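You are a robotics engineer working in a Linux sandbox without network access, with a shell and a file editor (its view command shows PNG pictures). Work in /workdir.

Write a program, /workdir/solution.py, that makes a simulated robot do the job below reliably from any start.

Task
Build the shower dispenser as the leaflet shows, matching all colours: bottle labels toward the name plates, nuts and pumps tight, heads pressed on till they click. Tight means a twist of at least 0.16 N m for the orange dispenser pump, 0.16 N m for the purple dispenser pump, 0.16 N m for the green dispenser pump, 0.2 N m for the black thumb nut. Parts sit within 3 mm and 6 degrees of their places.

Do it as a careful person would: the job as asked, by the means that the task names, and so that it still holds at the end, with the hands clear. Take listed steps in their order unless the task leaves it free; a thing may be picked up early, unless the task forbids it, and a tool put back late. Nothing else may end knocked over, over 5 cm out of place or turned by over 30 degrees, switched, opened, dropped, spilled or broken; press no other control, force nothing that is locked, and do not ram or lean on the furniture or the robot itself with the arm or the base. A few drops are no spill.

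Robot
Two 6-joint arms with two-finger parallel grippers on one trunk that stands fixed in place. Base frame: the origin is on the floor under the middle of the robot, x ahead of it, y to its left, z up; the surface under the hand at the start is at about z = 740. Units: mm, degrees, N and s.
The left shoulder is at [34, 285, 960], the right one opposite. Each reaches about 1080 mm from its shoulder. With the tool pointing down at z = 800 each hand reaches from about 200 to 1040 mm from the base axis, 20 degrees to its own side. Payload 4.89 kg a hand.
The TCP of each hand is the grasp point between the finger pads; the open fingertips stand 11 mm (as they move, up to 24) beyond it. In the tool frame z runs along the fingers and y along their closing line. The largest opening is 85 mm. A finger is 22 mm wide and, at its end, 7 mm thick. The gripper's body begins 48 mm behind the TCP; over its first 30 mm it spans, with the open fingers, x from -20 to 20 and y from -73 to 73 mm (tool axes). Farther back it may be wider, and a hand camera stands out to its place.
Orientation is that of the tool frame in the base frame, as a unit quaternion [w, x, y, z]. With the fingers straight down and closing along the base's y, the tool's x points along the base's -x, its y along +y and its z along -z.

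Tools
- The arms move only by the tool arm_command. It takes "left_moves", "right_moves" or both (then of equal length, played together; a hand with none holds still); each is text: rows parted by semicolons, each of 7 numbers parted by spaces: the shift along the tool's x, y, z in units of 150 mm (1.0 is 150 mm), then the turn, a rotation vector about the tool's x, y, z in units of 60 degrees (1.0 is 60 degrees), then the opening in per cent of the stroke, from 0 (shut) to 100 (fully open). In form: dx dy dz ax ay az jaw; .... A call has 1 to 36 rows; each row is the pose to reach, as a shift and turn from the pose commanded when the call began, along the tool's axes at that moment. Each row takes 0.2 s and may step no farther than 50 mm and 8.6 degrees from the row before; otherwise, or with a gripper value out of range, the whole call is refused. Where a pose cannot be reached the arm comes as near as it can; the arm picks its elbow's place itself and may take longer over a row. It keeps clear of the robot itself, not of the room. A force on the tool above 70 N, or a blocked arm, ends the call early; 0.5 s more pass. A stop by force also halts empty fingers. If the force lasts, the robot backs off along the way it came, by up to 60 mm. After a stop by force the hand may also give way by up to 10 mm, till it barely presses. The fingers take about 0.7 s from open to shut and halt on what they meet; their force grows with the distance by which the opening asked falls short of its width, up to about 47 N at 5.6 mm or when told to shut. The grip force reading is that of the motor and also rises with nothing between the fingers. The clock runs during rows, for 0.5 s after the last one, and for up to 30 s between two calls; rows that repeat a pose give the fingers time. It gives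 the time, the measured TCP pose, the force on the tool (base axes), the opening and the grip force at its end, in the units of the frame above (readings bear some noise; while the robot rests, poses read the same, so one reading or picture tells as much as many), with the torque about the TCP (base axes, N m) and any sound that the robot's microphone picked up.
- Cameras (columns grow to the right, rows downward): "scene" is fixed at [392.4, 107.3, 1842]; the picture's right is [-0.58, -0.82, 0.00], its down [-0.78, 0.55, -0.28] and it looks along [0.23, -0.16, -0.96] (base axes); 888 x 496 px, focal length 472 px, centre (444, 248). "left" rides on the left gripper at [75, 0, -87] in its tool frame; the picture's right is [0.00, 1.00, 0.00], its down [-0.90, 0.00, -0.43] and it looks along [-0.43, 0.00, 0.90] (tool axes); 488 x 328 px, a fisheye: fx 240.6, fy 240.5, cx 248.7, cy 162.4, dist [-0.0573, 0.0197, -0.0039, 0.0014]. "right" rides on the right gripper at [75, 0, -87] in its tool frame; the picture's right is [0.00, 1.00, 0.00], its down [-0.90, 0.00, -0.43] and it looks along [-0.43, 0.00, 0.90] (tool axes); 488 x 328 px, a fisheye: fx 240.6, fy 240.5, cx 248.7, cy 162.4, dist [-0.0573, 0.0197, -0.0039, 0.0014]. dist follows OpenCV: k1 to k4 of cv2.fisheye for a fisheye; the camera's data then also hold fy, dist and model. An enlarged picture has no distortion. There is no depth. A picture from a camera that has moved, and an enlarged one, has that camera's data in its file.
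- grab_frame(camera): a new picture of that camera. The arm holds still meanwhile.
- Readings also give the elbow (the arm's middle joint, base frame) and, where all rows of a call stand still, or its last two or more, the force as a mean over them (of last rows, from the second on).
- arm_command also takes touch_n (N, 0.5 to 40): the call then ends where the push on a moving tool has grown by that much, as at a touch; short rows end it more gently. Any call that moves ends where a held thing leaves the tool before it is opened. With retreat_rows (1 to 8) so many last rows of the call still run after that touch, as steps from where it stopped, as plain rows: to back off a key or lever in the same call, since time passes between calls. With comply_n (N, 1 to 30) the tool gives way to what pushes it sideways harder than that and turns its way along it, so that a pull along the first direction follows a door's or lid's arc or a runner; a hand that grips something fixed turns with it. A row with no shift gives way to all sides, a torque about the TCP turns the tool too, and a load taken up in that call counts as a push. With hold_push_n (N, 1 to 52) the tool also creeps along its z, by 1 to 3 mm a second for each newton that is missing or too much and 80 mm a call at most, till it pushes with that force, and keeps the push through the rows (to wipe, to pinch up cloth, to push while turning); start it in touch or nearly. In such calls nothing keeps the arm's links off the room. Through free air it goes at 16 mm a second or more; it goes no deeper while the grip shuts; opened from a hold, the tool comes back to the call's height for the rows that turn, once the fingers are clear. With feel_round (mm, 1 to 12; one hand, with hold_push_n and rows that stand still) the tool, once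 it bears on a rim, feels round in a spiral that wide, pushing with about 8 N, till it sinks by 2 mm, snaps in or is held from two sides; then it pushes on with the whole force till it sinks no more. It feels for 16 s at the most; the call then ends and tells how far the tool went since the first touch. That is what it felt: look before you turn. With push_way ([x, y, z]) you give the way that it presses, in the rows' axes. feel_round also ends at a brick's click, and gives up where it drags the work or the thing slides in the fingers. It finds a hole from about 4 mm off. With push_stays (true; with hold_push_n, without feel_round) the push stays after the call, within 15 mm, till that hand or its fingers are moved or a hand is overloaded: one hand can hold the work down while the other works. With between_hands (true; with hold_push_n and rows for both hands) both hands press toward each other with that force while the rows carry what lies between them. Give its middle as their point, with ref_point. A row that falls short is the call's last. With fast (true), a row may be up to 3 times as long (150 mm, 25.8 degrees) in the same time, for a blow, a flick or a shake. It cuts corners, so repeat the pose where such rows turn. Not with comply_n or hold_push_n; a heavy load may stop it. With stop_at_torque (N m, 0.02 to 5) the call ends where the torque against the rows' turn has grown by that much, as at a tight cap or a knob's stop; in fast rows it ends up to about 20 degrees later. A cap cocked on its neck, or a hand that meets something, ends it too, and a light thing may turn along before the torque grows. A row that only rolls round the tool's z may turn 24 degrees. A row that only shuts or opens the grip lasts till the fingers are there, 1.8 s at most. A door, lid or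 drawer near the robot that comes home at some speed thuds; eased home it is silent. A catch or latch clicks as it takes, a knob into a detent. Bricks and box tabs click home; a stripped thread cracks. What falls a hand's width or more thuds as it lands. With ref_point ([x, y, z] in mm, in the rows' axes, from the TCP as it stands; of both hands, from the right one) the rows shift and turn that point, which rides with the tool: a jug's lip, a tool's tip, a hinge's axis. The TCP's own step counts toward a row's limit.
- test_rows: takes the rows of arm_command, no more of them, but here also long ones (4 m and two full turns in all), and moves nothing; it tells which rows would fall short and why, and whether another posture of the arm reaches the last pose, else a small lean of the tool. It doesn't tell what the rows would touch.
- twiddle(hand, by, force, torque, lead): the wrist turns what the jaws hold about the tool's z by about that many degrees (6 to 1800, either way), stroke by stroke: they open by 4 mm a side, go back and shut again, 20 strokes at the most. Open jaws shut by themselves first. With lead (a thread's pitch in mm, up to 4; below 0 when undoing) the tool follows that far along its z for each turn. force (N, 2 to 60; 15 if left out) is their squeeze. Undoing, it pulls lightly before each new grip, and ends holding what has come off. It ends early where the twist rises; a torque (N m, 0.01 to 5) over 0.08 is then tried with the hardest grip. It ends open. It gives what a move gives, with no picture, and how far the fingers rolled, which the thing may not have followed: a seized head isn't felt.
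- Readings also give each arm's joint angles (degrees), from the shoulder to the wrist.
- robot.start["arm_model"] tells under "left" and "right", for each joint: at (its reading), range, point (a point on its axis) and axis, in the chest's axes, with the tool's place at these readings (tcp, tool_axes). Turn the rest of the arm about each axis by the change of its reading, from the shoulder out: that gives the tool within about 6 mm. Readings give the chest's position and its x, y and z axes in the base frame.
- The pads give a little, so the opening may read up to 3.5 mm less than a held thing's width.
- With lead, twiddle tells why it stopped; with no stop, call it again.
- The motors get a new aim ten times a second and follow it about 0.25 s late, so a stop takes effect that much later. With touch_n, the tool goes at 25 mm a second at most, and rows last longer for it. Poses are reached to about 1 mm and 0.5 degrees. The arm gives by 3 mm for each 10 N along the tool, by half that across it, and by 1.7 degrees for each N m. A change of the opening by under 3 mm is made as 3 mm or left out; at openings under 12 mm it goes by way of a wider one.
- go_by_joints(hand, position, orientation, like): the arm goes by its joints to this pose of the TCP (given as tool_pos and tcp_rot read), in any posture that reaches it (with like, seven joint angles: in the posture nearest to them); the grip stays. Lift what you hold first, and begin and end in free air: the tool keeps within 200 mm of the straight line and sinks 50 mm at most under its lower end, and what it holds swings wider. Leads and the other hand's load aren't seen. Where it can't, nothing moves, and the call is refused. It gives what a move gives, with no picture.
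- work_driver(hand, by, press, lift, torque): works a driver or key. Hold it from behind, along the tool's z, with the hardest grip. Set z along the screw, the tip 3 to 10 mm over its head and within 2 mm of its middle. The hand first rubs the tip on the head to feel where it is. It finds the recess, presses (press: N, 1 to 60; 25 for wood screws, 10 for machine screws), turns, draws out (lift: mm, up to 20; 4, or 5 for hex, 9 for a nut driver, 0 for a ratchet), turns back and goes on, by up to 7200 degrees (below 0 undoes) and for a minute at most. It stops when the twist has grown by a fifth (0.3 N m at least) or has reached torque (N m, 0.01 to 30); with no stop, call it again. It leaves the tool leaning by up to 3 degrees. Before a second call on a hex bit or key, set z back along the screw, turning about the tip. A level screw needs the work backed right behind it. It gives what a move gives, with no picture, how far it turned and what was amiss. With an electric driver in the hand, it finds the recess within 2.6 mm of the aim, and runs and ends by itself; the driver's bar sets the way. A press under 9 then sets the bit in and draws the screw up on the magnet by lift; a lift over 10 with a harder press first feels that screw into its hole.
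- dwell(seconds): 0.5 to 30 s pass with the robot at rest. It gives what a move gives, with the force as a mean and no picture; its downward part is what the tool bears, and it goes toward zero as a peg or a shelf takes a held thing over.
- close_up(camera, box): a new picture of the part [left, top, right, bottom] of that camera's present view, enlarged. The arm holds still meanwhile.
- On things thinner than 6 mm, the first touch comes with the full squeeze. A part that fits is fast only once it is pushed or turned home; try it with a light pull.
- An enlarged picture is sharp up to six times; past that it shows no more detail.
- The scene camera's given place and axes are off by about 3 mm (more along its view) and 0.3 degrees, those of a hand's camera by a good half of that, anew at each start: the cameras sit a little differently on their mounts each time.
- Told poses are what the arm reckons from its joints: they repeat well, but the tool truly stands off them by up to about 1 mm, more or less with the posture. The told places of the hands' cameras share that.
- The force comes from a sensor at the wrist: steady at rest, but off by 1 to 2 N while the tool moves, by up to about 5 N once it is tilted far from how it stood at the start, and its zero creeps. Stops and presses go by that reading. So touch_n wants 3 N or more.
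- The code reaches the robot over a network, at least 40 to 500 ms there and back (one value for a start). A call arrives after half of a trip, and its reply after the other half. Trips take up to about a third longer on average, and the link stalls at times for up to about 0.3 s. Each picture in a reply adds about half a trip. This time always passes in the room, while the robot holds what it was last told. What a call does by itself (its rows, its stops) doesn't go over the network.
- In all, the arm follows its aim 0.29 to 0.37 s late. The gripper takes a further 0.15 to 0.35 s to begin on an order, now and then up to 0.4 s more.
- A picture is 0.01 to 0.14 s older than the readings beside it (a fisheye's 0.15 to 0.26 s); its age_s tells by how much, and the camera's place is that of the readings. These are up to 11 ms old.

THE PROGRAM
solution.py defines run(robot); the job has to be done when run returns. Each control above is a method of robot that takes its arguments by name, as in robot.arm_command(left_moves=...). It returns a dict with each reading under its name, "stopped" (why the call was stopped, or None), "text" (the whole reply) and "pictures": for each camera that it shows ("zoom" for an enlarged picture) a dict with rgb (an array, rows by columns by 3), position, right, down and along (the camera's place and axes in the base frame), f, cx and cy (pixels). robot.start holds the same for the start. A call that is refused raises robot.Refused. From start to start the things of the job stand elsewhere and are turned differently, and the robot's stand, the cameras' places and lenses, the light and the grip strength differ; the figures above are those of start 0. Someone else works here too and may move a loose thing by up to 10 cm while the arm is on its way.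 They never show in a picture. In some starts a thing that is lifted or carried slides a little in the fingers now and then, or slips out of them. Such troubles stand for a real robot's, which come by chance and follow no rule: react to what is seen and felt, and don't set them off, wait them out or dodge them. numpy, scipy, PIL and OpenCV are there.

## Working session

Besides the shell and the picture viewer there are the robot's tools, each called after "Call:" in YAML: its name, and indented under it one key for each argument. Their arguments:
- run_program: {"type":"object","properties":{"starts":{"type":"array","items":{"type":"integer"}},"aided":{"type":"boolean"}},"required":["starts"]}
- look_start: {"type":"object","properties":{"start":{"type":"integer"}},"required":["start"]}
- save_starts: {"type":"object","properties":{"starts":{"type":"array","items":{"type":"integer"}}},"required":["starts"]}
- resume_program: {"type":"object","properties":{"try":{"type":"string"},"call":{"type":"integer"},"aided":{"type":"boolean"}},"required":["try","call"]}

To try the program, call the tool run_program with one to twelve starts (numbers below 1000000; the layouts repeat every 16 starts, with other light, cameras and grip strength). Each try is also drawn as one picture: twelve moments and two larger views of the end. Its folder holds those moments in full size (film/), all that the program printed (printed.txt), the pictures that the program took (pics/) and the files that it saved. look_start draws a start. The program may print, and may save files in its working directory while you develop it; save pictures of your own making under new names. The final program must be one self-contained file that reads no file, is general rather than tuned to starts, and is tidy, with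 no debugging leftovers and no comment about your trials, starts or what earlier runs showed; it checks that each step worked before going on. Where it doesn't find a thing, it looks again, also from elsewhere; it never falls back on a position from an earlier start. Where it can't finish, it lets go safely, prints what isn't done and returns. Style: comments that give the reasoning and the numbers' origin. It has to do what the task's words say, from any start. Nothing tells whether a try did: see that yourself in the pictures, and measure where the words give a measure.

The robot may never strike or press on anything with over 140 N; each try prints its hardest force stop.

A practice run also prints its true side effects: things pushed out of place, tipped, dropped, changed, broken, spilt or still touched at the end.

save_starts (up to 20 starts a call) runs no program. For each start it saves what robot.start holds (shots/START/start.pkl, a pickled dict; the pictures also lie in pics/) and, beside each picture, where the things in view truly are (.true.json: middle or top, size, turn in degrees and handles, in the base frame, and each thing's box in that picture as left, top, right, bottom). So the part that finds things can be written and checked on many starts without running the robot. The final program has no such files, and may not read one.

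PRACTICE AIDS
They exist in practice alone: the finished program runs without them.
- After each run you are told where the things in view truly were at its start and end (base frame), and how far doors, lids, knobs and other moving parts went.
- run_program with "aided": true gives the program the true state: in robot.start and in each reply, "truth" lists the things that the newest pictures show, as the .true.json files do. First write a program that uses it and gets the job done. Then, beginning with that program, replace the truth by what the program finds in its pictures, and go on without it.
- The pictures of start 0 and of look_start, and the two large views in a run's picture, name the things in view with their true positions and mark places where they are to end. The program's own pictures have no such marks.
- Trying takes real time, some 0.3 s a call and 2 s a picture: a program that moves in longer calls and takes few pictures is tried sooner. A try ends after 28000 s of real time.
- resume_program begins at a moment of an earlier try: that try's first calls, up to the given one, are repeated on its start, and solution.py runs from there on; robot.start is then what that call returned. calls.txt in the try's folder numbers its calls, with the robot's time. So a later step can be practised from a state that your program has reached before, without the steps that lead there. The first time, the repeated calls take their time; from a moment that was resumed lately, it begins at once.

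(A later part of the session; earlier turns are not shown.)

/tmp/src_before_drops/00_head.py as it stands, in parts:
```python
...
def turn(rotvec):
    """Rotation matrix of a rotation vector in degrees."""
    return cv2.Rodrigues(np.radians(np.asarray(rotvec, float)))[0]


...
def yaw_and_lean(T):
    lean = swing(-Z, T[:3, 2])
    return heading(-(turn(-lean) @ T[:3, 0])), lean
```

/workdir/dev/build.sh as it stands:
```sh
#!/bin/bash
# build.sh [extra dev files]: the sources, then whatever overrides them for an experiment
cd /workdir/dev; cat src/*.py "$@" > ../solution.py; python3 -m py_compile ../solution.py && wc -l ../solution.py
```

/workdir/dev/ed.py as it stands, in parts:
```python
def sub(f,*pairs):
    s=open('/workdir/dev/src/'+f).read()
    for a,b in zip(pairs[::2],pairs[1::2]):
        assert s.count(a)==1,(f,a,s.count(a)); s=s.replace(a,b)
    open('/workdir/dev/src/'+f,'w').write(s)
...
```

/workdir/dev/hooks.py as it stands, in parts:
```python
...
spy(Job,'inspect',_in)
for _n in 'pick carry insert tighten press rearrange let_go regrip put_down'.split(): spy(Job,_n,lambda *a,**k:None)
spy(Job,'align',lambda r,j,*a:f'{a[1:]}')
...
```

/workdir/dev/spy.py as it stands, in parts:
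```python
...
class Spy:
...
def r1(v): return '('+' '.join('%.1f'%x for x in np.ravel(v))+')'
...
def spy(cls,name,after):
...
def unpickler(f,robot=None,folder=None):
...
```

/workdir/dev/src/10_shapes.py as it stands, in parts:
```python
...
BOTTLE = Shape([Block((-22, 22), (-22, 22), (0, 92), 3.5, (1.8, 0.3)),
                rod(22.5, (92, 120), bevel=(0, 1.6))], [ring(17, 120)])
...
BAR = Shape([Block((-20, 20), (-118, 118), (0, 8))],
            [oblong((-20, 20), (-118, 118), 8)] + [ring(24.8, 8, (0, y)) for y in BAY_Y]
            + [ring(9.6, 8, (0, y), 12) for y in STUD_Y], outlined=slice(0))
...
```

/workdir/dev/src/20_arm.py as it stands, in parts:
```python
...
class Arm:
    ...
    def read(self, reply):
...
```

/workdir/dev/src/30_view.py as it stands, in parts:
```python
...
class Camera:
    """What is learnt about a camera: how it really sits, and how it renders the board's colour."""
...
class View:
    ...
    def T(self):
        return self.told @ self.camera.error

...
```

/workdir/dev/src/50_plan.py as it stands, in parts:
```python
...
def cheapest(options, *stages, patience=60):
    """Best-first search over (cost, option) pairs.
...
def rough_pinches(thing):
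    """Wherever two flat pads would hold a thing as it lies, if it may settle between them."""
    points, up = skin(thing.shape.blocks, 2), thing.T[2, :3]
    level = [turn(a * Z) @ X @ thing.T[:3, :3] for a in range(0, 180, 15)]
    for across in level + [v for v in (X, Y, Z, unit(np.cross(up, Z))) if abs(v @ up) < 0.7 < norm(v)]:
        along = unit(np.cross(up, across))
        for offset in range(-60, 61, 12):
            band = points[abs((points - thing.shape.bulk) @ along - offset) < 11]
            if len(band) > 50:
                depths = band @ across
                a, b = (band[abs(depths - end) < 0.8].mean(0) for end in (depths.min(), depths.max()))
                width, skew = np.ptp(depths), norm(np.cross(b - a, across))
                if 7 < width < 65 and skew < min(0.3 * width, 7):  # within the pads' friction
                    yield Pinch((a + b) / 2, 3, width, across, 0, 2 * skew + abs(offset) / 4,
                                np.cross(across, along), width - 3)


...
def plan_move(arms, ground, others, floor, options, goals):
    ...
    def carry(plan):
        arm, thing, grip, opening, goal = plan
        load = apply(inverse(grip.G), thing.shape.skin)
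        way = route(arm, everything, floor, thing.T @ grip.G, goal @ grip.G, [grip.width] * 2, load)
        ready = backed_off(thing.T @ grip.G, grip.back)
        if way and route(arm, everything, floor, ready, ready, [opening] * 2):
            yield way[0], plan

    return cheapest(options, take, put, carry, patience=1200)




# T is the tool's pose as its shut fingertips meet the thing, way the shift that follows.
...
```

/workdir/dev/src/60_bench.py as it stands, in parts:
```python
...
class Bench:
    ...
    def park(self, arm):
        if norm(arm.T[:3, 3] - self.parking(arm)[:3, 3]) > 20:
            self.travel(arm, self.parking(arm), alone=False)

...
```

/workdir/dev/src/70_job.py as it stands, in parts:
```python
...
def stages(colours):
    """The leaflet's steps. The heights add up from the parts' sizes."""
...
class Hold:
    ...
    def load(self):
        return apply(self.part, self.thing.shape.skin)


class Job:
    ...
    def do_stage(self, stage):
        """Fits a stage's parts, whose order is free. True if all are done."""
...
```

```bash
cd /workdir/dev; ls; ls /tmp/*.py | head -30; echo; cat /tmp/x.py 2>/dev/null | head -50; echo ----; cat mc.py; ls ../runs | tail -40
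```

```text
build.sh
cases.py
data.py
dev.txt
drop.py
dry.py
e1.py
e2.py
e3.py
e4.py
e5.py
ed.py
heads.py
hooks.py
mc.py
mont.py
rep.py
replay.py
spy.py
src
state_0.pkl
t_chg.py
t_metal.py
t_scene.py
t_watch.py
truth0.json
x0.py
/tmp/c.py
/tmp/e.py
/tmp/e1.py
/tmp/e2.py
/tmp/e3.py
/tmp/fk.py
/tmp/m.py
/tmp/r.py
/tmp/t.py
/tmp/t10.py
/tmp/t2.py
/tmp/t20.py
/tmp/t21.py
/tmp/t22.py
/tmp/t23.py
/tmp/t24.py
/tmp/t3.py
/tmp/t4.py
/tmp/t5.py
/tmp/t6.py
/tmp/t7.py
/tmp/t8.py
/tmp/t9.py
/tmp/x.py
/tmp/x2.py

def build(self): self.bench.take_bearings()
Job.build=build
----
"""Monte Carlo of the planner on dropped parts. usage: mc.py KIND first last"""
import sys,json,pickle,time,numpy as np
sys.path.insert(0,'/workdir')
import solution as S
from solution import *
from data import shape_of
src=open('/workdir/dev/dry.py').read(); exec(src[src.index('TR=json'):src.index('clock=[0]')])
NAME={BOTTLE:'bottle',SPACER:'spacer',BAR:'bar',NUT:'nut',PUMP:'pump',HEAD:'head'}
def flat(shape,rng):
    if shape is BOTTLE: return turn(90*Y)@turn(90*rng.integers(4)*Z) if rng.random()<.85 else np.eye(3)
    if shape is SPACER: return turn(90*Y) if rng.random()<.9 else np.eye(3)
    if shape is BAR: return np.eye(3)
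    if shape is NUT: return [np.eye(3),turn(180*Y),turn(90*Y),turn(36*Y)][rng.choice(4,p=[.4,.45,.1,.05])]
    if shape is PUMP: return turn(90*Y) if rng.random()<.7 else turn(78*Y)
    return [np.eye(3),turn(180*Y),turn(90*Y)@turn(74*rng.choice([-1,1])*Z)][rng.choice(3,p=[.15,.35,.5])]
def setup(shape,k):
    rng=np.random.default_rng(k); s=int(rng.integers(16))
    r=R(); r.start=pickle.load(open(f'/workdir/shots/{s}/start.pkl','rb'))
    job=Job(r); b=job.bench
    import io,contextlib
    with contextlib.redirect_stdout(io.StringIO()): B,L=things(s)
    b.board=B; b.bracket=Thing(BRACKET,B@pose(BRACKET_AT)); b.loose=L
    b.leaflet=Thing(LEAFLET_ROOM,B@upright((260,0,-9))@pose(R=LEAFLET_LEAN))
    steps=[x for st in stages(COLOURS) for x in st]; i=rng.choice([j for j,x in enumerate(steps) if x.shape is shape])
    for x in steps[:i+1]:
        c=b.of_kind(x.shape,x.colour); old=c[0] if c else None; b.replace(old,None)
        if x is not steps[i]: b.fitted[x.name]=Thing(x.shape,b.bracket.T@x.seat,x.colour)
    step=steps[i]; seat=(b.bracket.T@step.seat)[:3,3]; a=old.middle if old else seat
    all_=b.ground()+b.others(); ob=Obstacles(b.others()); pts=skin(shape.blocks,3)
    while True:
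        p=a+rng.uniform(0.1,1)*(seat-a)+rng.normal(0,15 if shape is BAR else 55,3); q=apply(inverse(B),p)
        if abs(q[0])>160 or abs(q[1])>385: continue
        Rm=turn((rng.normal(0,15) if shape is BAR else rng.uniform(0,360))*Z)@flat(shape,rng)
        T=resting(shape,Rm,p,b.floor); t=Thing(shape,T,step.colour)
        if ob.gaps(apply(T,pts)).min()>0:
            if rng.random()<.35:
                d=turn(rng.uniform(0,360)*Z)@X
                for _ in range(60):
                    if ob.gaps(apply(shifted(T,d),pts)).min()<=0: break
                    T=shifted(T,d)
                if abs(apply(inverse(B),T[:3,3]))[0]>160: continue
            return job,step,t.at(T)
        if shape in(NUT,HEAD) or (shape is not BAR and rng.random()<.6): continue
        h=relief(all_,p,shape.radius+5); long=Rm@(Y if shape is BAR else Z)
        if abs(long[2])>.5: continue
        axes=[unit(np.cross(long,Z))]+[long]*(shape is BAR); best=None
        for ang in itertools.product(range(-40,41,4),repeat=len(axes)):
            Q=Rm
            for x,ax in zip(ang,axes): Q=turn(x*ax)@Q
            w=(pts-shape.bulk)@Q.T; z=(h((p+w)[None])[0]-w[:,2]).max()
            if best is None or z<best[0]: best=z,Q
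        if b.floor-9<best[0]<b.floor+50: return job,step,t.at(pose(vec(*p[:2],best[0]+.3)-best[1]@shape.bulk,best[1]))
class Stop(Exception): pass
def trial(shape,k):
    job,step,t=setup(shape,k); b=job.bench; b.loose.append(t); chain=[]; rng=np.random.default_rng(k)
    head=f'{k:3d} rel {np.round(apply(inverse(b.board),t.middle))} tilt {tilt_of(t.T):.0f} axis {heading(t.T[:3,1 if shape is BAR else 2]):.0f}:'
    cur=[t]; b.locate=lambda *a:cur[0]
    def seat(arm,step): raise Stop
    job.measure_seat=seat
    def pick(plan,listed): b.replace(listed,None); job.p=plan
    def put(goal):
        p=job.p; rough=p.grip.give!=4; lean=norm(yaw_and_lean(p.thing.T@p.grip.G)[1])
        chain.append(('rough' if rough else 'up' if tilt_of(goal)<5 else 'side')+f'(w{p.grip.width:.0f} l{lean:.0f})')
        Q=goal[:3,:3]
        if rough and (shape is BAR or 12<tilt_of(goal)<168):
            if shape is BAR: Q=turn(swing(Q[:,2],Z))@Q
            elif shape is NUT and tilt_of(goal)<60: pass
            else: Q=turn(swing(Q[:,2],unit(Q[:,2]*(1,1,0))))@Q
        cur[0]=t.at(resting(shape,Q,apply(goal,shape.bulk),b.floor)); b.loose.append(cur[0])
    job.pick=pick; job.put_down=put
    def drag(thing):
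        p=plan_drag(b.arms,b.ground(),b.others(thing),b.floor,thing)
        if not p: return False
        y,l=yaw_and_lean(p.T); chain.append(f'drag({np.round(p.way[:2])} y{y:.0f} l{norm(l):.0f})')
        share=1-0.8*(shape not in(BAR,BOTTLE) and abs(thing.T[2,2])<.7)*norm(np.cross(unit(p.way),thing.T[:3,2]))
        T=shifted(thing.T,p.way*share)
        if shape is BAR:
            F=resting(BAR,turn(swing(T[:3,2],Z))@T[:3,:3],apply(T,BAR.bulk),b.floor)
            if Obstacles(b.others(thing)).gaps(apply(F,skin(BAR.blocks,4))).min()>0: T=F
        cur[0]=b.replace(thing,thing.at(T)); return True
    job.drag=drag
    t0=time.time(); res='LOOP'
    try:
        for _ in range(5): job.place(step)
    except Stop: res='ok'
    except Trouble as e: res='FAIL'
    return res,head,chain,time.time()-t0
if __name__=='__main__':
  for name in sys.argv[1].split(','):
    shape=getattr(S,name); c=collections.Counter()
    for k in (range(int(sys.argv[2]),int(sys.argv[3])) if len(sys.argv)>3 else map(int,sys.argv[2].split(','))):
        res,head,chain,dt=trial(shape,k); c[res+' '+' '.join(x.split('(')[0] for x in chain)]+=1
        if res!='ok' or len(sys.argv)<4: print(name,res,head,*chain,'%.0fs'%dt,flush=True)
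    print(name,dict(c),flush=True)
009_start11
009_start4
010_start1
010_start11
010_start4
011_start16
011_start18
011_start19
011_start21
011_start24
011_start25
011_start26
011_start29
011_start30
011_start31
012_start32
012_start33
012_start34
012_start35
012_start37
012_start38
012_start40
012_start41
012_start42
012_start44
012_start45
012_start46
013_start38
014_start38
015_start38
016_start38
017_start49
017_start52
017_start59
020_start13
020_start24
020_start52
020_start57
020_start70
020_start81
```

```bash
cd /workdir/dev; cat src/40_recognise.py
```

```text
# ---------------------------------------------------------------------------------------------
# Telling how a part lies
# ---------------------------------------------------------------------------------------------

def attitudes(shape):
    """A spread of the ways in which a part can stand, lean or lie."""
    spins = range(0, 360, 45) if shape is HEAD else (0,)
    if shape is BOTTLE:
        standing = [turn(a * Z) for a in range(0, 90, 15)]
    else:
        standing = [turn(a * Z) @ turn(tilt * Y) for a in spins for tilt in (0, 180)]
    tilts = {NUT: (20, 40, 60, 90, 135), HEAD: (45, 90)}.get(shape, (90,))
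    step = 45 if shape is HEAD else 15
    return standing + [turn(a * Z) @ turn(tilt * Y) @ turn(spin * Z)
                       for a in range(0, 360, step) for tilt in tilts for spin in spins]


def crossing(views, pixels):
    """The point nearest to the rays through these pixels."""
    across = [np.eye(3) - np.outer(ray, ray) for ray in map(unit, map(View.ray, views, pixels))]
    return np.linalg.solve(sum(across), sum(a @ view.eye for a, view in zip(across, views)))


def patch_near(view, colour, point, size):
    """The patch of a colour at a point, with the pieces that a label or a gleam has cut off."""
    scale, uv = float(view.scale(point)), view.project(point)
    painted = (view.paint(colour, scale) > 0.5) & ~view.hidden(point)
    pieces = [b for b in blobs(painted, scale) if norm(b[0] - uv) < size * scale]
    if not pieces:
        return None
    main = max(pieces, key=lambda b: b[1] / (1 + (norm(b[0] - uv) / (0.5 * size * scale)) ** 2))[2]
    near = cv2.dilate(main.astype(np.uint8), disc(6 * scale)) > 0
    return np.any([mask for _, _, mask in pieces if (mask & near).any()], axis=0)


CLOSING_IN = (3, 3, 2, 2, 1.5, 1.2, 1, 1)  # how far off, in mm, edges are sought in each round


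def resting(shape, R, point, level):
    """The pose in which a shape, turned by R, rests on a level with its middle over a point."""
    return pose((*(point - R @ shape.bulk)[:2], level - (shape.points @ R[2]).min()), R)


def plain_to_see(thing, views):
    """Whether a thing's edges, and its colour if it has one, show where they should.

    Right fits have a support of 0.55 to 0.85 in each view. Print and clutter give as much at
    times, but not the colour; that may in turn be lost to a gleam in one of the views.
    """
    supports = [s for s in (support(thing, [view]) for view in views) if s > 0] or [0]
    if min(supports) < 0.42 or np.mean(supports) < 0.5:
        return False
    paints = [paint_on(thing, view) for view in views] if thing.colour else [1]
    return np.mean([p for p in paints if p is not None] or [0]) > 0.45


def relief(things, near, reach):
    """A function that gives the height of the things' top under points near a point."""
    cells = near * (1, 1, 0) + lattice((reach, reach, 0), 1.5)
    eye = vec(*near[:2], 1e5)  # so far up that its rays fall straight
    things = [t for t in things if Obstacles([t]).gaps(near[None], 2 * reach)[0] < 2 * reach]
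    shares = np.min([t.entry(eye, cells - eye) for t in things] + [np.ones(len(cells))], axis=0)
    heights = (eye[2] * (1 - shares)).reshape(round(len(cells) ** 0.5), -1).astype(np.float32)
    return lambda points: cv2.remap(heights, ((points[..., :2] - cells[0, :2]) / 1.5).astype(np.float32), None,
                                    cv2.INTER_NEAREST, borderMode=cv2.BORDER_REPLICATE)


def ways_to_lie(shape, near, things, step):
    """How a spacer or the bar can lie on and against things: (attitude, places of its middle).

    For each heading and place, it leans the way that lets its middle come lowest.
    """
    height_under = relief(things, near, 45 + shape.radius)
    spots = near * (1, 1, 0) + lattice((45, 45, 0), step)
    if shape is BAR:
        points = lattice((1, 13, 0), 1) * (20, 9, 0) - 4 * Z
        leans = [turn(pitch * X) @ turn(roll * Y) for pitch in (0, 3, -3, 7, -7, 13, -13, 20, -20, 28, -28)
                 for roll in (0, 15, -15, 33, -33, 52, -52, 75, -75)]
    else:
        points = np.vstack([ring(15, z, count=12)[:, 0] for z in np.linspace(-47.5, 47.5, 20)])
        leans = [turn((90 + side * pitch) * X) for pitch in (0, *range(4, 40, 4), 45, 52, 60, 70) for side in (1, -1)]
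        yield np.eye(3), spots + np.outer(height_under((spots[:, None] + points[:12])).max(1) + 47.5, Z)
    for yaw in range(0, 180, 3 if shape is BAR else 5):
        attitudes = [turn(yaw * Z) @ lean for lean in leans]
        levels = np.array([(height_under(spots[:, None] + points @ R.T) - points @ R[2]).max(1) for R in attitudes])
        for k in np.unique(levels.argmin(0)):
            yield attitudes[k], (spots + np.outer(levels[k], Z))[levels.argmin(0) == k]


def gleam_on(thing, view):
    """How much brighter a thing is than what lies close round it."""
    inside = view.draw([thing])
    around = view.draw([thing], 5 * view.scale(thing.middle)) & ~inside
    return view.light[inside].mean() - view.light[around].mean() if inside.any() and around.any() else 0.0


def recognise_metal(shape, views, near, things, hint):
    """Bare metal mirrors what is round it, so its edges have to tell where it is.

    A gleam or a shadow can pass for an edge. A fit that is misled by one tends to hover or to
    sink into something, or it leaves part of the gleam outside.
    """
    step, bare, obstacles = 4.0 if shape is BAR else 2.5, [view.behind([]) for view in views], Obstacles(things)

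    def in_sight(guess):
        return sum(len(edges(guess, v)[0]) for v in views) / max(sum(len(edges(guess, v)[0]) for v in bare), 1)

    def merit(guess):
        gap = obstacles.gaps(apply(guess.T, shape.skin), 5.0).min()
        gleam = np.mean([gleam_on(guess, view) for view in views])
        return support(guess, views) + gleam + 0.3 * in_sight(guess) + 0.5 * overlap(guess, *hint) - 0.04 * abs(gap)

    slid = [best_shift(Thing(shape, pose(near - R @ shape.bulk, R)), bare, places - near, step)
            for R, places in ways_to_lie(shape, near, things, step)]
    slid.sort(key=lambda s: -s[1] - 0.4 * overlap(s[0], *hint))
    guesses = [fit(guess, views, ways, step * vec(1, 0.8, 0.6, 0.5, 0.4, 0.3))
               for guess, _ in slid[:25] for ways in (ON_TABLE, FREE)]
    guesses = [g for g in guesses if in_sight(g) > 0.5 and overlap(g, *hint) > 0.12 and plain_to_see(g, views)]
    return max(guesses, key=merit, default=None)


def recognise(shape, colour, views, near, things, hint=None):
    """The pose of a part near a point, from two or more views, or None.

    things are what it may lie on, the board and the table first. A hint is further views, and
    a patch in each that the part should cover; without one, too much would pass for bare metal.
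    """
    if colour is None:
        return hint and recognise_metal(shape, views, near, things, hint)
    levels = [t.points[:, 2].max() for t in things[:2]]
    patches = [patch_near(view, colour, near, shape.radius + 25) for view in views]
    if any(patch is None for patch in patches):
        return None
    middle = crossing(views, [np.argwhere(p).mean(0)[::-1] for p in patches])
    guesses = [Thing(shape, pose(middle - R @ shape.bulk, R), colour) for R in attitudes(shape)]
    if colour in COLOURS:
        guesses.sort(key=lambda guess: -overlap(guess, views, patches))
        wide = 0.15 * shape.radius + 2
        guesses = [fit(g, views, FREE, wide * vec(1, 1, 0.7, 0.5), rough=True) for g in guesses[:16]]
    else:  # a black part's patch takes in its shadow, so go by the edges alone
        flat = [Thing(shape, resting(shape, turn(tilt * Y), middle, level), colour)
                for tilt in (0, 180) for level in levels]
        slid = [slide(g, views, (4.5, 4.5, 9), 1.5) for g in guesses]
        slid += [slide(g, views, (12, 12, 0), 1.0) for g in flat]
        guesses = [guess for guess, _ in sorted(slid, key=lambda s: -s[1])[:16]]
    guesses = [fit(guess, views, FREE, CLOSING_IN) for guess in guesses]
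    guesses = [g for g in guesses if g.points[:, 2].min() > min(levels) - 4 and plain_to_see(g, views)
               and overlap(g, views, patches) > (0.55 if colour in COLOURS else 0.3)]
    return max(guesses, key=lambda g: support(g, views) + 0.2 * overlap(g, views, patches), default=None)


def ways_to_slip(thing, T, pads):
    """How a thing can move between the pads of a tool at T: it slides along the tool's x and z
    and swings about its y, and a head may spin about its own axis."""
    turns = [(T[:3, 1], pads)] + [(thing.T[:3, 2], thing.T[:3, 3])] * (thing.shape is HEAD)
    return np.array([(*T[:3, 0], 0, 0, 0), (*T[:3, 2], 0, 0, 0)]
                    + [(*np.cross(axis, thing.middle - pivot), *axis) for axis, pivot in turns]).T


def after_slip(thing, views, T, pads):
    """A held thing where it now is. One camera tells depth poorly, so a slip has to fit clearly
    better than none, the more so the farther it goes, and it can't go upward."""
    ways = ways_to_slip(thing, T, pads)
    starts = [(dx, dz, swung, 0) for dx in (0, -4, 4) for dz in (0, 4, 8, 13) for swung in (0, -7, 7, -15, 15)]
    if thing.shape is HEAD:
        starts += [(0, dz, 0, spun) for dz in (0, 4) for spun in (-30, -20, -10, 10, 20, 30)]
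    seen = []
    for dx, dz, *angles in starts:
        twist = ways @ vec(dx, dz, *np.radians(angles))[:ways.shape[1]]
        guess = thing.at(moved(thing.T, twist, thing.middle))
        for free in [ways] + [ways[:, 2:]] * (dx == dz == 0):
            seen.append(fit(guess, views, free, (3, 2, 1.5, 1, 1, 0.8)))

    def merit(guess):
        slid = apply(guess.T @ inverse(thing.T), pads) - pads
        return support(guess, views) - 0.065 - 0.008 * norm(slid) - 0.1 * max(0, slid[2] - 1)

    best = max(seen, key=merit)
    return best if merit(best) > support(thing, views) else thing


def paint_on(thing, view):
    """How much of the thing's colour shows where it should be; None if that place is hidden."""
    body = Thing(Shape(thing.shape.blocks[:1]), thing.T)
    drawn = view.draw([body])
    seen = drawn & ~view.hidden(thing.middle)
    if not view.holds(view.project(body.points)).all() or seen.sum() <= 0.5 * drawn.sum():
        return None
    return float(view.paint(thing.colour, float(view.scale(thing.middle)))[seen].mean())


def nut_likeness(view, mask, point):
    """Above 0 for a dark patch that could be a nut: solid, and sharp-edged unlike a shadow."""
    scale = float(view.scale(point))
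    solid = cv2.morphologyEx(mask.astype(np.uint8), cv2.MORPH_OPEN, disc(10 * scale)) > 0
    if not 150 < solid.sum() / scale ** 2 < 1600:
        return 0.0
    middle = view.on_level(np.argwhere(solid).mean(0)[::-1], point[2])
    lying = [np.eye(3)] + [turn(a * Z) @ turn(80 * Y) for a in range(0, 360, 30)]
    sharpness = max(slide(Thing(NUT, pose(middle - R @ NUT.bulk, R)), [view], (5, 5, 0), 1.0)[1] for R in lying)
    return 100 * (sharpness - 0.4)


def label_signs(bottle, views):
    """For each of a bottle's four sides, the jump in colour at the upper and lower edges of
    where a label would be (79 and 28 mm up); None for a side that is not in sight."""
    signs = []
    for quarter in range(4):
        side, jumps = bottle.T @ upright((0, 0, 0), 90 * quarter), []
        for view, (on, off) in itertools.product(views, ((75, 84), (33, 22))):
            on, off = (apply(side, [(22, y, z) for y in range(-14, 15, 2)]) for z in (on, off))
            seen = view.shows(on) & view.shows(off)
            if unit(view.eye - on[7]) @ side[:3, 0] > 0.2 and seen.sum() > 7:
                on, off = (sample(view.chroma, view.project(p[seen])[None])[0] for p in (on, off))
                jumps.append(np.median(np.linalg.norm(on - off, axis=1)))
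        signs.append(float(np.mean(jumps)) if len(jumps) > 1 else None)
    return signs


def plate_colours(bracket, view):
    """The colours of the name plates, bay by bay."""
    shares = {}
    for y, colour in itertools.product(BAY_Y, COLOURS):
        points = apply(bracket.T, [(-30, y + dy, z) for dy in range(-22, 23, 2) for z in (9, 11, 13, 15, 17)])
        shares[y, colour] = sample(view.paint(colour, 1.0), view.project(points)[None]).mean()
    return max(itertools.permutations(COLOURS), key=lambda order: sum(shares[key] for key in zip(BAY_Y, order)))


def find_board(views, level):
    """The board's pose from wide views: an oblong of its size that is less red than the table
    round it, with the bright bar and bracket on it."""
    cell, yaws, scores = 5.0, range(-16, 17, 2), 0
    x, y = np.meshgrid(np.arange(200, 1150, cell), np.arange(-800, 800, cell), indexing="ij")
    offsets = np.stack(np.meshgrid(np.arange(-330, 331, cell), np.arange(-470, 471, cell), indexing="ij"), -1)

    def rise(image, yaw, middle, half):
        beyond = (np.abs(offsets @ turn(yaw * Z)[:2, :2] - middle[:2]) - half).max(2)
        outside, inside = (beyond > 0) & (beyond < 25), (beyond < 0) & (beyond > -25)
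        return cv2.filter2D(image, -1, (inside / inside.sum() - outside / outside.sum()).astype(np.float32))

    for view in views:
        uv = view.project(np.stack([x, y, np.full_like(x, level)], -1))
        red, light = sample(view.chroma[..., 0], uv), sample(view.light, uv)
        red = np.clip(red - np.percentile(red, 60), -0.2, 0.0)
        light = np.clip(light - cv2.medianBlur((light * 40).astype(np.uint8), 31) / np.float32(40), 0.0, 0.4)
        scores += np.array([0.2 * (rise(light, yaw, BAR_AT, (20, 118)) + rise(light, yaw, BRACKET_AT, (30, 118)))
                            - rise(red, yaw, np.zeros(3), BOARD_HALF) for yaw in yaws])
    k, i, j = np.unravel_index(scores.argmax(), scores.shape)
    if scores.max() < 0.05 * len(views):
        raise Trouble("the parts board is not to be seen")
    return fit(Thing(BOARD, upright((x[i, j], y[i, j], level), yaws[k])), views, ON_TABLE, (12, 9, 6, 5)).T


def find_leaflet(views, board):
    """The room that the leaflet takes up, behind the board."""
    guesses = [Thing(LEAFLET, board @ upright((260, 0, -BOARD_THICK), yaw) @ pose(R=LEAFLET_LEAN))
               for yaw in range(-20, 21, 4)]
    card = max((slide(guess, views, (90, 180, 0), 6) for guess in guesses), key=lambda s: s[1])[0]
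    return Thing(LEAFLET_ROOM, fit(card, views, ON_TABLE, (12, 9, 6, 5)).T)
```

```bash
cd /workdir/dev; cat /tmp/r.py; echo ----; cat /tmp/x2.py; echo ---; ls ../runs/017_start59 | head -80; grep -n "=====\|DROP\|  !" ../runs/017_start59/dev.txt | head -80
```

```text
import pickle,json,numpy as np,cv2
T=json.load(open('dev/truth0.json'))
def rect(c,z,B):
    xs=B[0]+800-np.arange(280)*6.; ys=B[1]+1100-np.arange(367)*6.
    P=np.stack(np.broadcast_arrays(xs[:,None],ys[None],z),-1)-c['position']
    Q=P@np.array([c['right'],c['down'],c['along']]).T
    im=cv2.remap(c['rgb'],(c['cx']+c['f']*Q[...,0]/Q[...,2]).astype('f4'),(c['cy']+c['f']*Q[...,1]/Q[...,2]).astype('f4'),cv2.INTER_LINEAR)
    im=((im/255.)**.6*255).astype('u1')
    for y in (600,800,-600,-800): cv2.line(im,(int((1100-y)/6),0),(int((1100-y)/6),279),(0,255,0),1)
    for x in (200,400,-200): cv2.line(im,(0,int((800-x)/6)),(366,int((800-x)/6)),(0,255,255),1)
    return im
rows=[]
for ss in ((0,3,5,6),(9,10,13,15)):
  for z in (740,0):
    r=[]
    for s in ss:
        B=[t for t in T[str(s)] if 'board' in t['name']][0]['centre']
        r.append(rect(pickle.load(open(f'shots/{s}/start.pkl','rb'))['pictures']['scene'],z,B))
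    rows.append(np.hstack(r))
cv2.imwrite('/tmp/a.png',np.vstack(rows)[...,::-1])
----
_fb=find_board
def find_board(v,l):
    r=_fb(v,l); print('board',r1(r[:3,3]),yaw_of(r)); find_board.v=v; find_board.r=r; return r
_cal=calibrate
def calibrate(things,views,camera,widths):
    r=_cal(things,views,camera,widths); print([vs(t) for t in things],'->',[vs(t) for t in r],[round(support(t,views),2) for t in r])
    from data import overlay,grid
    grid([overlay(x,r) for x in views]+[overlay(find_board.v,[Thing(BOARD,find_board.r)])[:488,200:688]],3,0.9)
    return r
---
calls.txt
case_chg_0277_36.pkl
case_chg_0316_41.pkl
case_chg_0462_58.pkl
case_chg_0494_61.pkl
case_insp_0123_14.pkl
case_insp_0151_18.pkl
case_insp_0199_26.pkl
case_insp_0362_46.pkl
case_insp_0394_50.pkl
case_rec_0039_0.pkl
case_rec_0043_1.pkl
case_rec_0047_2.pkl
case_rec_0052_3.pkl
case_rec_0056_4.pkl
case_rec_0060_5.pkl
case_rec_0064_6.pkl
case_rec_0069_7.pkl
case_rec_0073_8.pkl
case_rec_0100_11.pkl
case_rec_0127_15.pkl
case_rec_0156_19.pkl
case_rec_0223_28.pkl
case_rec_0227_29.pkl
case_rec_0255_30.pkl
case_rec_0261_31.pkl
case_rec_0265_32.pkl
case_rec_0269_33.pkl
case_rec_0273_34.pkl
case_rec_0277_35.pkl
case_rec_0306_38.pkl
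case_rec_0312_39.pkl
case_rec_0316_40.pkl
case_rec_0422_52.pkl
case_rec_0426_53.pkl
case_rec_0451_55.pkl
case_rec_0457_56.pkl
case_rec_0462_57.pkl
case_rec_0488_59.pkl
case_rec_0494_60.pkl
case_rec_0524_63.pkl
case_rec_0530_64.pkl
case_rec_0534_65.pkl
case_watch_0085_9.pkl
case_watch_0087_10.pkl
case_watch_0112_12.pkl
case_watch_0114_13.pkl
case_watch_0139_16.pkl
case_watch_0141_17.pkl
case_watch_0172_20.pkl
case_watch_0174_21.pkl
case_watch_0178_22.pkl
case_watch_0182_23.pkl
case_watch_0186_24.pkl
case_watch_0190_25.pkl
case_watch_0215_27.pkl
case_watch_0289_37.pkl
case_watch_0328_42.pkl
case_watch_0330_43.pkl
case_watch_0351_44.pkl
case_watch_0353_45.pkl
case_watch_0378_47.pkl
case_watch_0380_48.pkl
case_watch_0384_49.pkl
case_watch_0411_51.pkl
case_watch_0434_54.pkl
case_watch_0506_62.pkl
dev.txt
film
film.png
pics
printed.txt
replies.pkl
solution.py
state_123.pkl
state_151.pkl
state_199.pkl
state_223.pkl
state_277.pkl
state_316.pkl
20:  69    179 ===== orange bottle
29:  96    249   ! inspect it sits askew
30:  96    249 ===== purple bottle
40: 123    312 ===== green bottle
50: 151    385 ===== orange bottle
72: 199    488 ===== right spacer
78: 216    530 DROP -spacer row 12 of 19 (681.0 -94.6 1011.1)
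79: 216    530   ! carry dropped on purpose; left the tool
81: 223    548   ! inspect it sits askew
82: 223    548 ===== left spacer
87: 239    609   ! watch the fingers stand at 0.0 mm, not on the part
88: 239    609   ! pick the fingers stand at 0.0 mm, not on the part
105: 277    744 ===== right spacer
112: 290    785 DROP -spacer row 5 of 14 (510.6 286.7 926.8)
113: 290    785   ! carry dropped on purpose; left the tool
114: 290    785   ! put_down dropped on purpose; left the tool
115: 290    785   ! rearrange dropped on purpose; left the tool
126: 316    863 ===== left spacer
135: 335    923 ===== left spacer
144: 362    988 ===== right spacer
156: 394   1072 ===== lock bar
161: 412   1118 DROP -bar row 8 of 12 (679.2 11.0 922.5)
162: 412   1118   ! carry dropped on purpose; left the tool
163: 418   1129   ! inspect it sits askew
164: 418   1129 ===== lock bar
170: 422   1136   ! rearrange there is no room to take it
171: 422   1136 ===== lock bar
179: 435   1187   ! carry the left arm did not arrive: stopped in row 3 (left hand): the held thing left the tool; the commanded pose is now the measured one
180: 435   1187   ! put_down the left arm did not arrive: stopped in row 3 (left hand): the held thing left the tool; the commanded pose is now the measured one
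181: 435   1187   ! rearrange the left arm did not arrive: stopped in row 3 (left hand): the held thing left the tool; the commanded pose is now the measured one
191: 462   1271 ===== lock bar
197: 473   1307   ! watch the fingers stand at 0.0 mm, not on the part
198: 473   1307   ! pick the fingers stand at 0.0 mm, not on the part
199: 473   1307   ! rearrange the fingers stand at 0.0 mm, not on the part
207: 494   1366 ===== lock bar
214: 507   1405   ! carry the left arm did not arrive: stopped in row 3 (left hand): the held thing left the tool; the commanded pose is now the measured one
215: 507   1405   ! put_down the left arm did not arrive: stopped in row 3 (left hand): the held thing left the tool; the commanded pose is now the measured one
216: 507   1405   ! rearrange the left arm did not arrive: stopped in row 3 (left hand): the held thing left the tool; the commanded pose is now the measured one
217: 508   1408   ! watch the fingers stand at 0.0 mm, not on the part
218: 508   1408   ! carry the fingers stand at 0.0 mm, not on the part
219: 508   1408   ! put_down the fingers stand at 0.0 mm, not on the part
```

```bash
cd /workdir/dev; sed -n 156,230p ../runs/017_start59/dev.txt | cut -c1-220; ls ../runs/017_start59/state_*; ls ../runs/016_start38/ | grep -v case_; tail -30 ../runs/016_start38/solution.py
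```

```text
 394   1072 ===== lock bar
 399   1085 measure left -bar (538.6 11.1 764.8) yaw -0.2 tilt 0.0 | err (-1.4 1.1 -0.2) dyaw -0.2 ttilt 0 sup 0.61
 399   1085 plan left w 40 open 56 tip (0.0 0.0 1.0) yaw/lean -90 0 -> -90 0
 403   1095 measure_seat (679.6 11.0 848.8) yaw -0.0 vs nominal (0.0 0.0 0.0) sup 0.80
 411   1114 watch w 40.0  sup 0.87 -bar (539.7 10.6 764.8) yaw -0.5 tilt 0.1 | err (-0.3 0.6 -0.2) dyaw -0.5 ttilt 0
 412   1118 DROP -bar row 8 of 12 (679.2 11.0 922.5)
 412   1118   ! carry dropped on purpose; left the tool
 418   1129   ! inspect it sits askew
 418   1129 ===== lock bar
 422   1136 recognise -bar (649.4 31.2 784.0) yaw 173.7 tilt 78.6 | err (30.4 15.2 27.0) dyaw -5.3 ttilt 168 sup 0.49 cpu 10.1
 422   1136 measure left -bar (649.4 31.2 784.0) yaw 173.7 tilt 78.6 | err (30.4 15.2 27.0) dyaw -5.3 ttilt 168 sup 0.49 cpu 10.3
 422   1136 plan none
 422   1136 plan none
 422   1136 plan none
 422   1136   ! rearrange there is no room to take it
 422   1136 ===== lock bar
 426   1154 recognise -bar (618.3 17.4 757.7) yaw 179.3 tilt 15.0 | err (-0.7 1.4 0.7) dyaw 0.3 ttilt 168 sup 0.75 cpu 9.9
 426   1154 measure left -bar (618.3 17.4 757.7) yaw 179.3 tilt 15.0 | err (-0.7 1.4 0.7) dyaw 0.3 ttilt 168 sup 0.75 cpu 10.2
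 426   1154 plan none
 426   1154 plan none
 426   1154 plan left w 63.91418989935477 open 79.91418989935477 tip (5.7 -97.4 -0.7) yaw/lean -45 0 -> -14 0 cpu 2.2
 434   1184 watch w 55.1  sup 0.54 -bar (615.0 15.5 757.7) yaw 177.2 tilt 14.9 | err (-10.0 6.5 -0.3) dyaw -5.8 ttilt 168
 435   1187    . arm_ l [614.0, 115.6, 873.8] F [0.0, -0.6, -1.5] w 0.0 
 435   1187   ! carry the left arm did not arrive: stopped in row 3 (left hand): the held thing left the tool; the commanded pose is now the measured one
 435   1187   ! put_down the left arm did not arrive: stopped in row 3 (left hand): the held thing left the tool; the commanded pose is now the measured one
 435   1187   ! rearrange the left arm did not arrive: stopped in row 3 (left hand): the held thing left the tool; the commanded pose is now the measured one
 451   1223 recognise no -bar at (540.2 9.9 764.8) cpu 8.4
 451   1223 measure left None sup 0.36 cpu 8.7
 451   1223   changes
 453   1239   examine (-146.9 539.5 2.1) 127.74973903938162
 457   1250 recognise no -bar at (488.6 549.4 750.9) cpu 7.3
 457   1250   examine (2.5 -37.8 21.8) 127.74973903938162
 462   1271 recognise -bar (629.8 -0.7 759.0) yaw 0.8 tilt 13.0 | err (1.8 -0.7 1.0) dyaw 1.8 ttilt 164 sup 0.56 cpu 10.5
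 462   1271 survey loose 9 missing [] cpu 29.9
 462   1271   truth dispenser lock bar -91.0 164 rel (-7.2 -9.8 9.2)
 462   1271 ===== lock bar
 466   1289 measure right -bar (628.2 -0.6 758.6) yaw -0.6 tilt 15.7 | err (0.2 -0.6 0.6) dyaw 0.4 ttilt 164 sup 0.79
 466   1289 plan none
 466   1289 plan none
 466   1289 plan right w 49.41817920675795 open 65.41817920675794 tip (2.6 -95.8 2.7) yaw/lean 45 30 -> -14 30
 473   1307    . arm_ r [623.5, -106.2, 786.0] F [-1.4, 2.0, 1.7] w 0.0 
 473   1307   ! watch the fingers stand at 0.0 mm, not on the part
 473   1307   ! pick the fingers stand at 0.0 mm, not on the part
 473   1307   ! rearrange the fingers stand at 0.0 mm, not on the part
 488   1340 recognise no -bar at (540.2 9.9 764.8) cpu 8.2
 488   1340 measure left None sup 0.35 cpu 8.6
 488   1340   changes
 490   1356   examine (-40.7 23.4 11.0) 127.74973903938162
 494   1366 recognise -bar (614.3 15.1 752.6) yaw -178.8 tilt 0.0 | err (-0.7 1.1 -0.4) dyaw 0.2 ttilt 180 sup 0.79 cpu 10.1
 494   1366 survey loose 9 missing [] cpu 21.6
 494   1366   truth dispenser lock bar -89.0 180 rel (-20.2 4.2 4.2)
 494   1366 ===== lock bar
 498   1383 measure left -bar (614.6 15.1 752.8) yaw -178.8 tilt 0.0 | err (-0.4 1.1 -0.2) dyaw 0.2 ttilt 180 sup 0.77
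 498   1383 plan none
 498   1383 plan none
 498   1383 plan left w 64.55581582062797 open 80.55581582062797 tip (4.2 -96.6 2.5) yaw/lean -45 0 -> -16 0 cpu 3.1
 506   1403 watch w 55.1  sup 0.51 -bar (611.8 12.9 752.8) yaw -179.9 tilt 0.3 | err (-4.2 8.9 -0.2) dyaw -0.9 ttilt 180
 507   1405    . arm_ l [606.1, 110.6, 853.2] F [-0.3, -0.9, -1.9] w 41.1 
 507   1405   ! carry the left arm did not arrive: stopped in row 3 (left hand): the held thing left the tool; the commanded pose is now the measured one
 507   1405   ! put_down the left arm did not arrive: stopped in row 3 (left hand): the held thing left the tool; the commanded pose is now the measured one
 507   1405   ! rearrange the left arm did not arrive: stopped in row 3 (left hand): the held thing left the tool; the commanded pose is now the measured one
 508   1408   ! watch the fingers stand at 0.0 mm, not on the part
 508   1408   ! carry the fingers stand at 0.0 mm, not on the part
 508   1408   ! put_down the fingers stand at 0.0 mm, not on the part
 524   1443 recognise no -bar at (540.2 9.9 764.8) cpu 9.0
 524   1443 measure left None sup 0.35 cpu 9.4
 524   1443   changes
 526   1460   examine (-145.4 546.4 4.1) 127.74973903938162
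 530   1470 recognise no -bar at (490.2 556.3 752.9) cpu 8.1
 530   1470   examine (6.4 27.4 21.7) 127.74973903938162
 534   1489 recognise no -bar at (641.7 37.2 770.5) cpu 9.5
 534   1489   examine (-23.1 -122.7 10.0) 127.74973903938162
 535   1504 Traceback (most recent call last):
  File "solution.py", line 2162, in do_stage
    self.fit_part(step)
../runs/017_start59/state_123.pkl
../runs/017_start59/state_151.pkl
../runs/017_start59/state_199.pkl
../runs/017_start59/state_223.pkl
../runs/017_start59/state_277.pkl
../runs/017_start59/state_316.pkl
../runs/017_start59/state_335.pkl
../runs/017_start59/state_362.pkl
../runs/017_start59/state_394.pkl
../runs/017_start59/state_418.pkl
../runs/017_start59/state_422.pkl
../runs/017_start59/state_462.pkl
../runs/017_start59/state_494.pkl
../runs/017_start59/state_69.pkl
../runs/017_start59/state_96.pkl
calls.txt
film
film.png
pics
printed.txt
solution.py
def run(robot):
    def show(tag,r): print(tag,r['right_tool_pos'],r['right_ft_force'],r['right_gripper_width'],[l for l in r['text'].split('\n') if l.startswith('heard')]); return r
    def cmd(tag,rows,**k): return show(tag,robot.arm_command(right_moves=';'.join(rows),**k))
    for f in (16,20,24,28,32,36,40,44):
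        r=cmd(f'push{f}',['0 0 0 0 0 0 0']*6,hold_push_n=f)
        if r['right_tool_pos'][2]<916 or 'snap' in r['text']: break
    robot.grab_frame(camera='right')
    cmd('open',['0 0 0 0 0 0 35']*2)
    robot.grab_frame(camera='right')
```

```bash
cd /workdir/dev; cat > /tmp/e.py <<'EOF'
from ed import *
sub('src/50_plan.py','''    level = [turn(a * Z) @ X @ thing.T[:3, :3] for a in range(0, 180, 15)]
''','''    boxy = thing.shape in (BAR, BOTTLE)  # these squeeze out of a grip on their corners
    level = [turn(a * Z) @ X @ thing.T[:3, :3] for a in range(0, 180, 15) if not boxy]
''','''    return cheapest(options, take, put, carry, patience=1200)



''','''    return cheapest(options, take, put, carry, patience=1200)

''')
sub('hooks.py',"for _n in 'pick carry","spy(None,'plan_drag',lambda r,*a:'none' if not r else f'{r.arm.side} at {r1(r.T[:3,3])} way {r1(r.way)} yaw {yaw_and_lean(r.T)[0]:.0f} lean {r1(yaw_and_lean(r.T)[1])}')\nspy(Job,'drag',lambda r,*a:str(r))\nspy(Job,'move_aside',lambda r,j,t,lay:f'{lay} {r}')\nfor _n in 'pick carry")
EOF
PYTHONPATH=. python3 /tmp/e.py; cat ed.py
cat > resume.py <<'EOF'
# ---- resume harness: RESUME=(folder, call, step names) is set by a file before this one ----
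def _resumed(robot):
    folder,n,names=RESUME; folder='/workdir/runs/'+folder
    job=unpickler(open(f'{folder}/state_{n}.pkl','rb'),robot,folder).load(); b=job.bench
    job.__dict__.setdefault('dragging',True); b.__dict__.setdefault('scene_camera',Camera()); b.__dict__.setdefault('notes',[])
    for arm in b.arms: arm.read(robot.start); arm.robot=robot
    b.robot=robot; Spy.n=n
    if 'prepare' in globals(): prepare(job)
    for stage in stages(b.colours):
        stage=[s for s in stage if s.name not in job.done and (names is None or s.name in names)]
        if stage and not job.do_stage(stage): break
    for arm in b.arms: b.park(arm)
    print('done',sorted(job.done))
_run=_resumed
EOF
cat > /tmp/x.py <<'EOF'
RESUME=('017_start59',422,['lock bar'])
LIMIT=2400
EOF
./build.sh spy.py hooks.py /tmp/x.py resume.py; grep -n "^ *42[0-3]" ../runs/017_start59/calls.txt | cut -c1-150
```

```text
def sub(f,*pairs):
    s=open('/workdir/dev/src/'+f).read()
    for a,b in zip(pairs[::2],pairs[1::2]):
        assert s.count(a)==1,(f,a,s.count(a)); s=s.replace(a,b)
    open('/workdir/dev/src/'+f,'w').write(s)
def cut(f,a,b,new):
    s=open('/workdir/dev/src/'+f).read(); i=s.index(a); j=s.index(b,i) if b else len(s)
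    open('/workdir/dev/src/'+f,'w').write(s[:i]+new+s[j:])
2478 ../solution.py
420:420 1132.3 s close_up
421:421 1136.1 s arm_command
422:422 1136.5 s close_up
423:423 1150.2 s arm_commandTraceback (most recent call last):
  File "/tmp/e.py", line 2, in <module>
    sub('src/50_plan.py','''    level = [turn(a * Z) @ X @ thing.T[:3, :3] for a in range(0, 180, 15)]
    ~~~^^^^^^^^^^^^^^^^^^^^^^^^^^^^^^^^^^^^^^^^^^^^^^^^^^^^^^^^^^^^^^^^^^^^^^^^^^^^^^^^^^^^^^^^^^^^^^^
    ''','''    boxy = thing.shape in (BAR, BOTTLE)  # these squeeze out of a grip on their corners
    ^^^^^^^^^^^^^^^^^^^^^^^^^^^^^^^^^^^^^^^^^^^^^^^^^^^^^^^^^^^^^^^^^^^^^^^^^^^^^^^^^^^^^^^^^^^^^^
    ...<6 lines>...
    
    
    ''')
    ^^^^
  File "/workdir/dev/ed.py", line 2, in sub
    s=open('/workdir/dev/src/'+f).read()
      ~~~~^^^^^^^^^^^^^^^^^^^^^^^
FileNotFoundError: [Errno 2] No such file or directory: '/workdir/dev/src/src/50_plan.py'
```

```bash
cd /workdir/dev; sed -i "s#'src/50_plan.py'#'50_plan.py'#; s#sub('hooks.py'#sub('../hooks.py'#" /tmp/e.py; PYTHONPATH=. python3 /tmp/e.py && ./build.sh spy.py hooks.py /tmp/x.py resume.py
```

```text
2480 ../solution.py
```

Call:
resume_program:
  try: "017_start59"
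  call: 422
  aided: true

```text
start 59: the program ran to its end; ended at 1185 s after 20 calls; force stops 0; side effects: none; picture: runs/021_start59/film.png
truly, at the start (base frame, mm): orange dispenser bottle middle [685.0, 213.0, 809.0], turned 106.0 degrees; purple dispenser bottle middle [693.0, 297.0, 809.0], turned -165.0 degrees; green dispenser bottle middle [548.0, 346.0, 809.0], turned 139.0 degrees; dispenser spacer tube middle [635.0, 320.0, 796.0], turned -90.0 degrees; dispenser spacer tube middle [635.0, 240.0, 796.0], turned -90.0 degrees; dispenser lock bar middle [540.0, 10.0, 765.0], turned -90.0 degrees; orange dispenser pump middle [745.0, -270.0, 809.0], turned -90.0 degrees; orange pump head middle [558.0, -326.0, 758.0], turned -159.0 degrees; purple dispenser pump middle [745.0, -336.0, 809.0], turned -90.0 degrees; purple pump head middle [488.0, -209.0, 758.0], turned 83.0 degrees; green dispenser pump middle [745.0, -204.0, 809.0], turned -90.0 degrees; green pump head middle [717.0, -422.0, 749.0], turned 146.0 degrees; black thumb nut middle [586.0, 269.0, 756.0], turned 33.0 degrees; black thumb nut middle [618.0, -354.0, 756.0], turned -93.0 degrees; dispenser bracket middle [680.0, 10.0, 809.0], turned -90.0 degrees; dispenser parts board middle [635.0, 10.0, 782.0], turned -90.0 degrees
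truly, at the end (base frame, mm): orange dispenser bottle middle [681.0, 69.0, 814.0], turned -90.0 degrees; purple dispenser bottle middle [681.0, 11.0, 814.0], turned -90.0 degrees; green dispenser bottle middle [680.0, -47.0, 814.0], turned -90.0 degrees; dispenser spacer tube middle [680.0, 115.0, 801.0], turned -157.0 degrees; dispenser spacer tube middle [681.0, -94.0, 801.0], turned 100.0 degrees; dispenser lock bar middle [619.0, 16.0, 757.0], turned -91.0 degrees; orange dispenser pump middle [745.0, -270.0, 809.0], turned -90.0 degrees; orange pump head middle [558.0, -326.0, 758.0], turned -159.0 degrees; purple dispenser pump middle [745.0, -336.0, 809.0], turned -90.0 degrees; purple pump head middle [488.0, -209.0, 758.0], turned 83.0 degrees; green dispenser pump middle [745.0, -204.0, 809.0], turned -90.0 degrees; green pump head middle [717.0, -422.0, 749.0], turned 146.0 degrees; black thumb nut middle [586.0, 269.0, 756.0], turned 33.0 degrees; black thumb nut middle [618.0, -354.0, 756.0], turned -93.0 degrees
Traceback (most recent call last):
  File "solution.py", line 1793, in follow_changes
    change = view.changes(earlier) * table * ~view.draw(moved, 5 * scale)
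             ~~~~~~~~~~~~^^^^^^^^^
  File "solution.py", line 663, in changes
    rise = cv2.GaussianBlur(np.log((self.rgb + 20) / (earlier + np.float32(20))), (0, 0), 1)
                                                      ~~~~~~~~^~~~~~~~~~~~~~~~
TypeError: unsupported operand type(s) for +: 'View' and 'float'

clock 1184.4 calls 442
```

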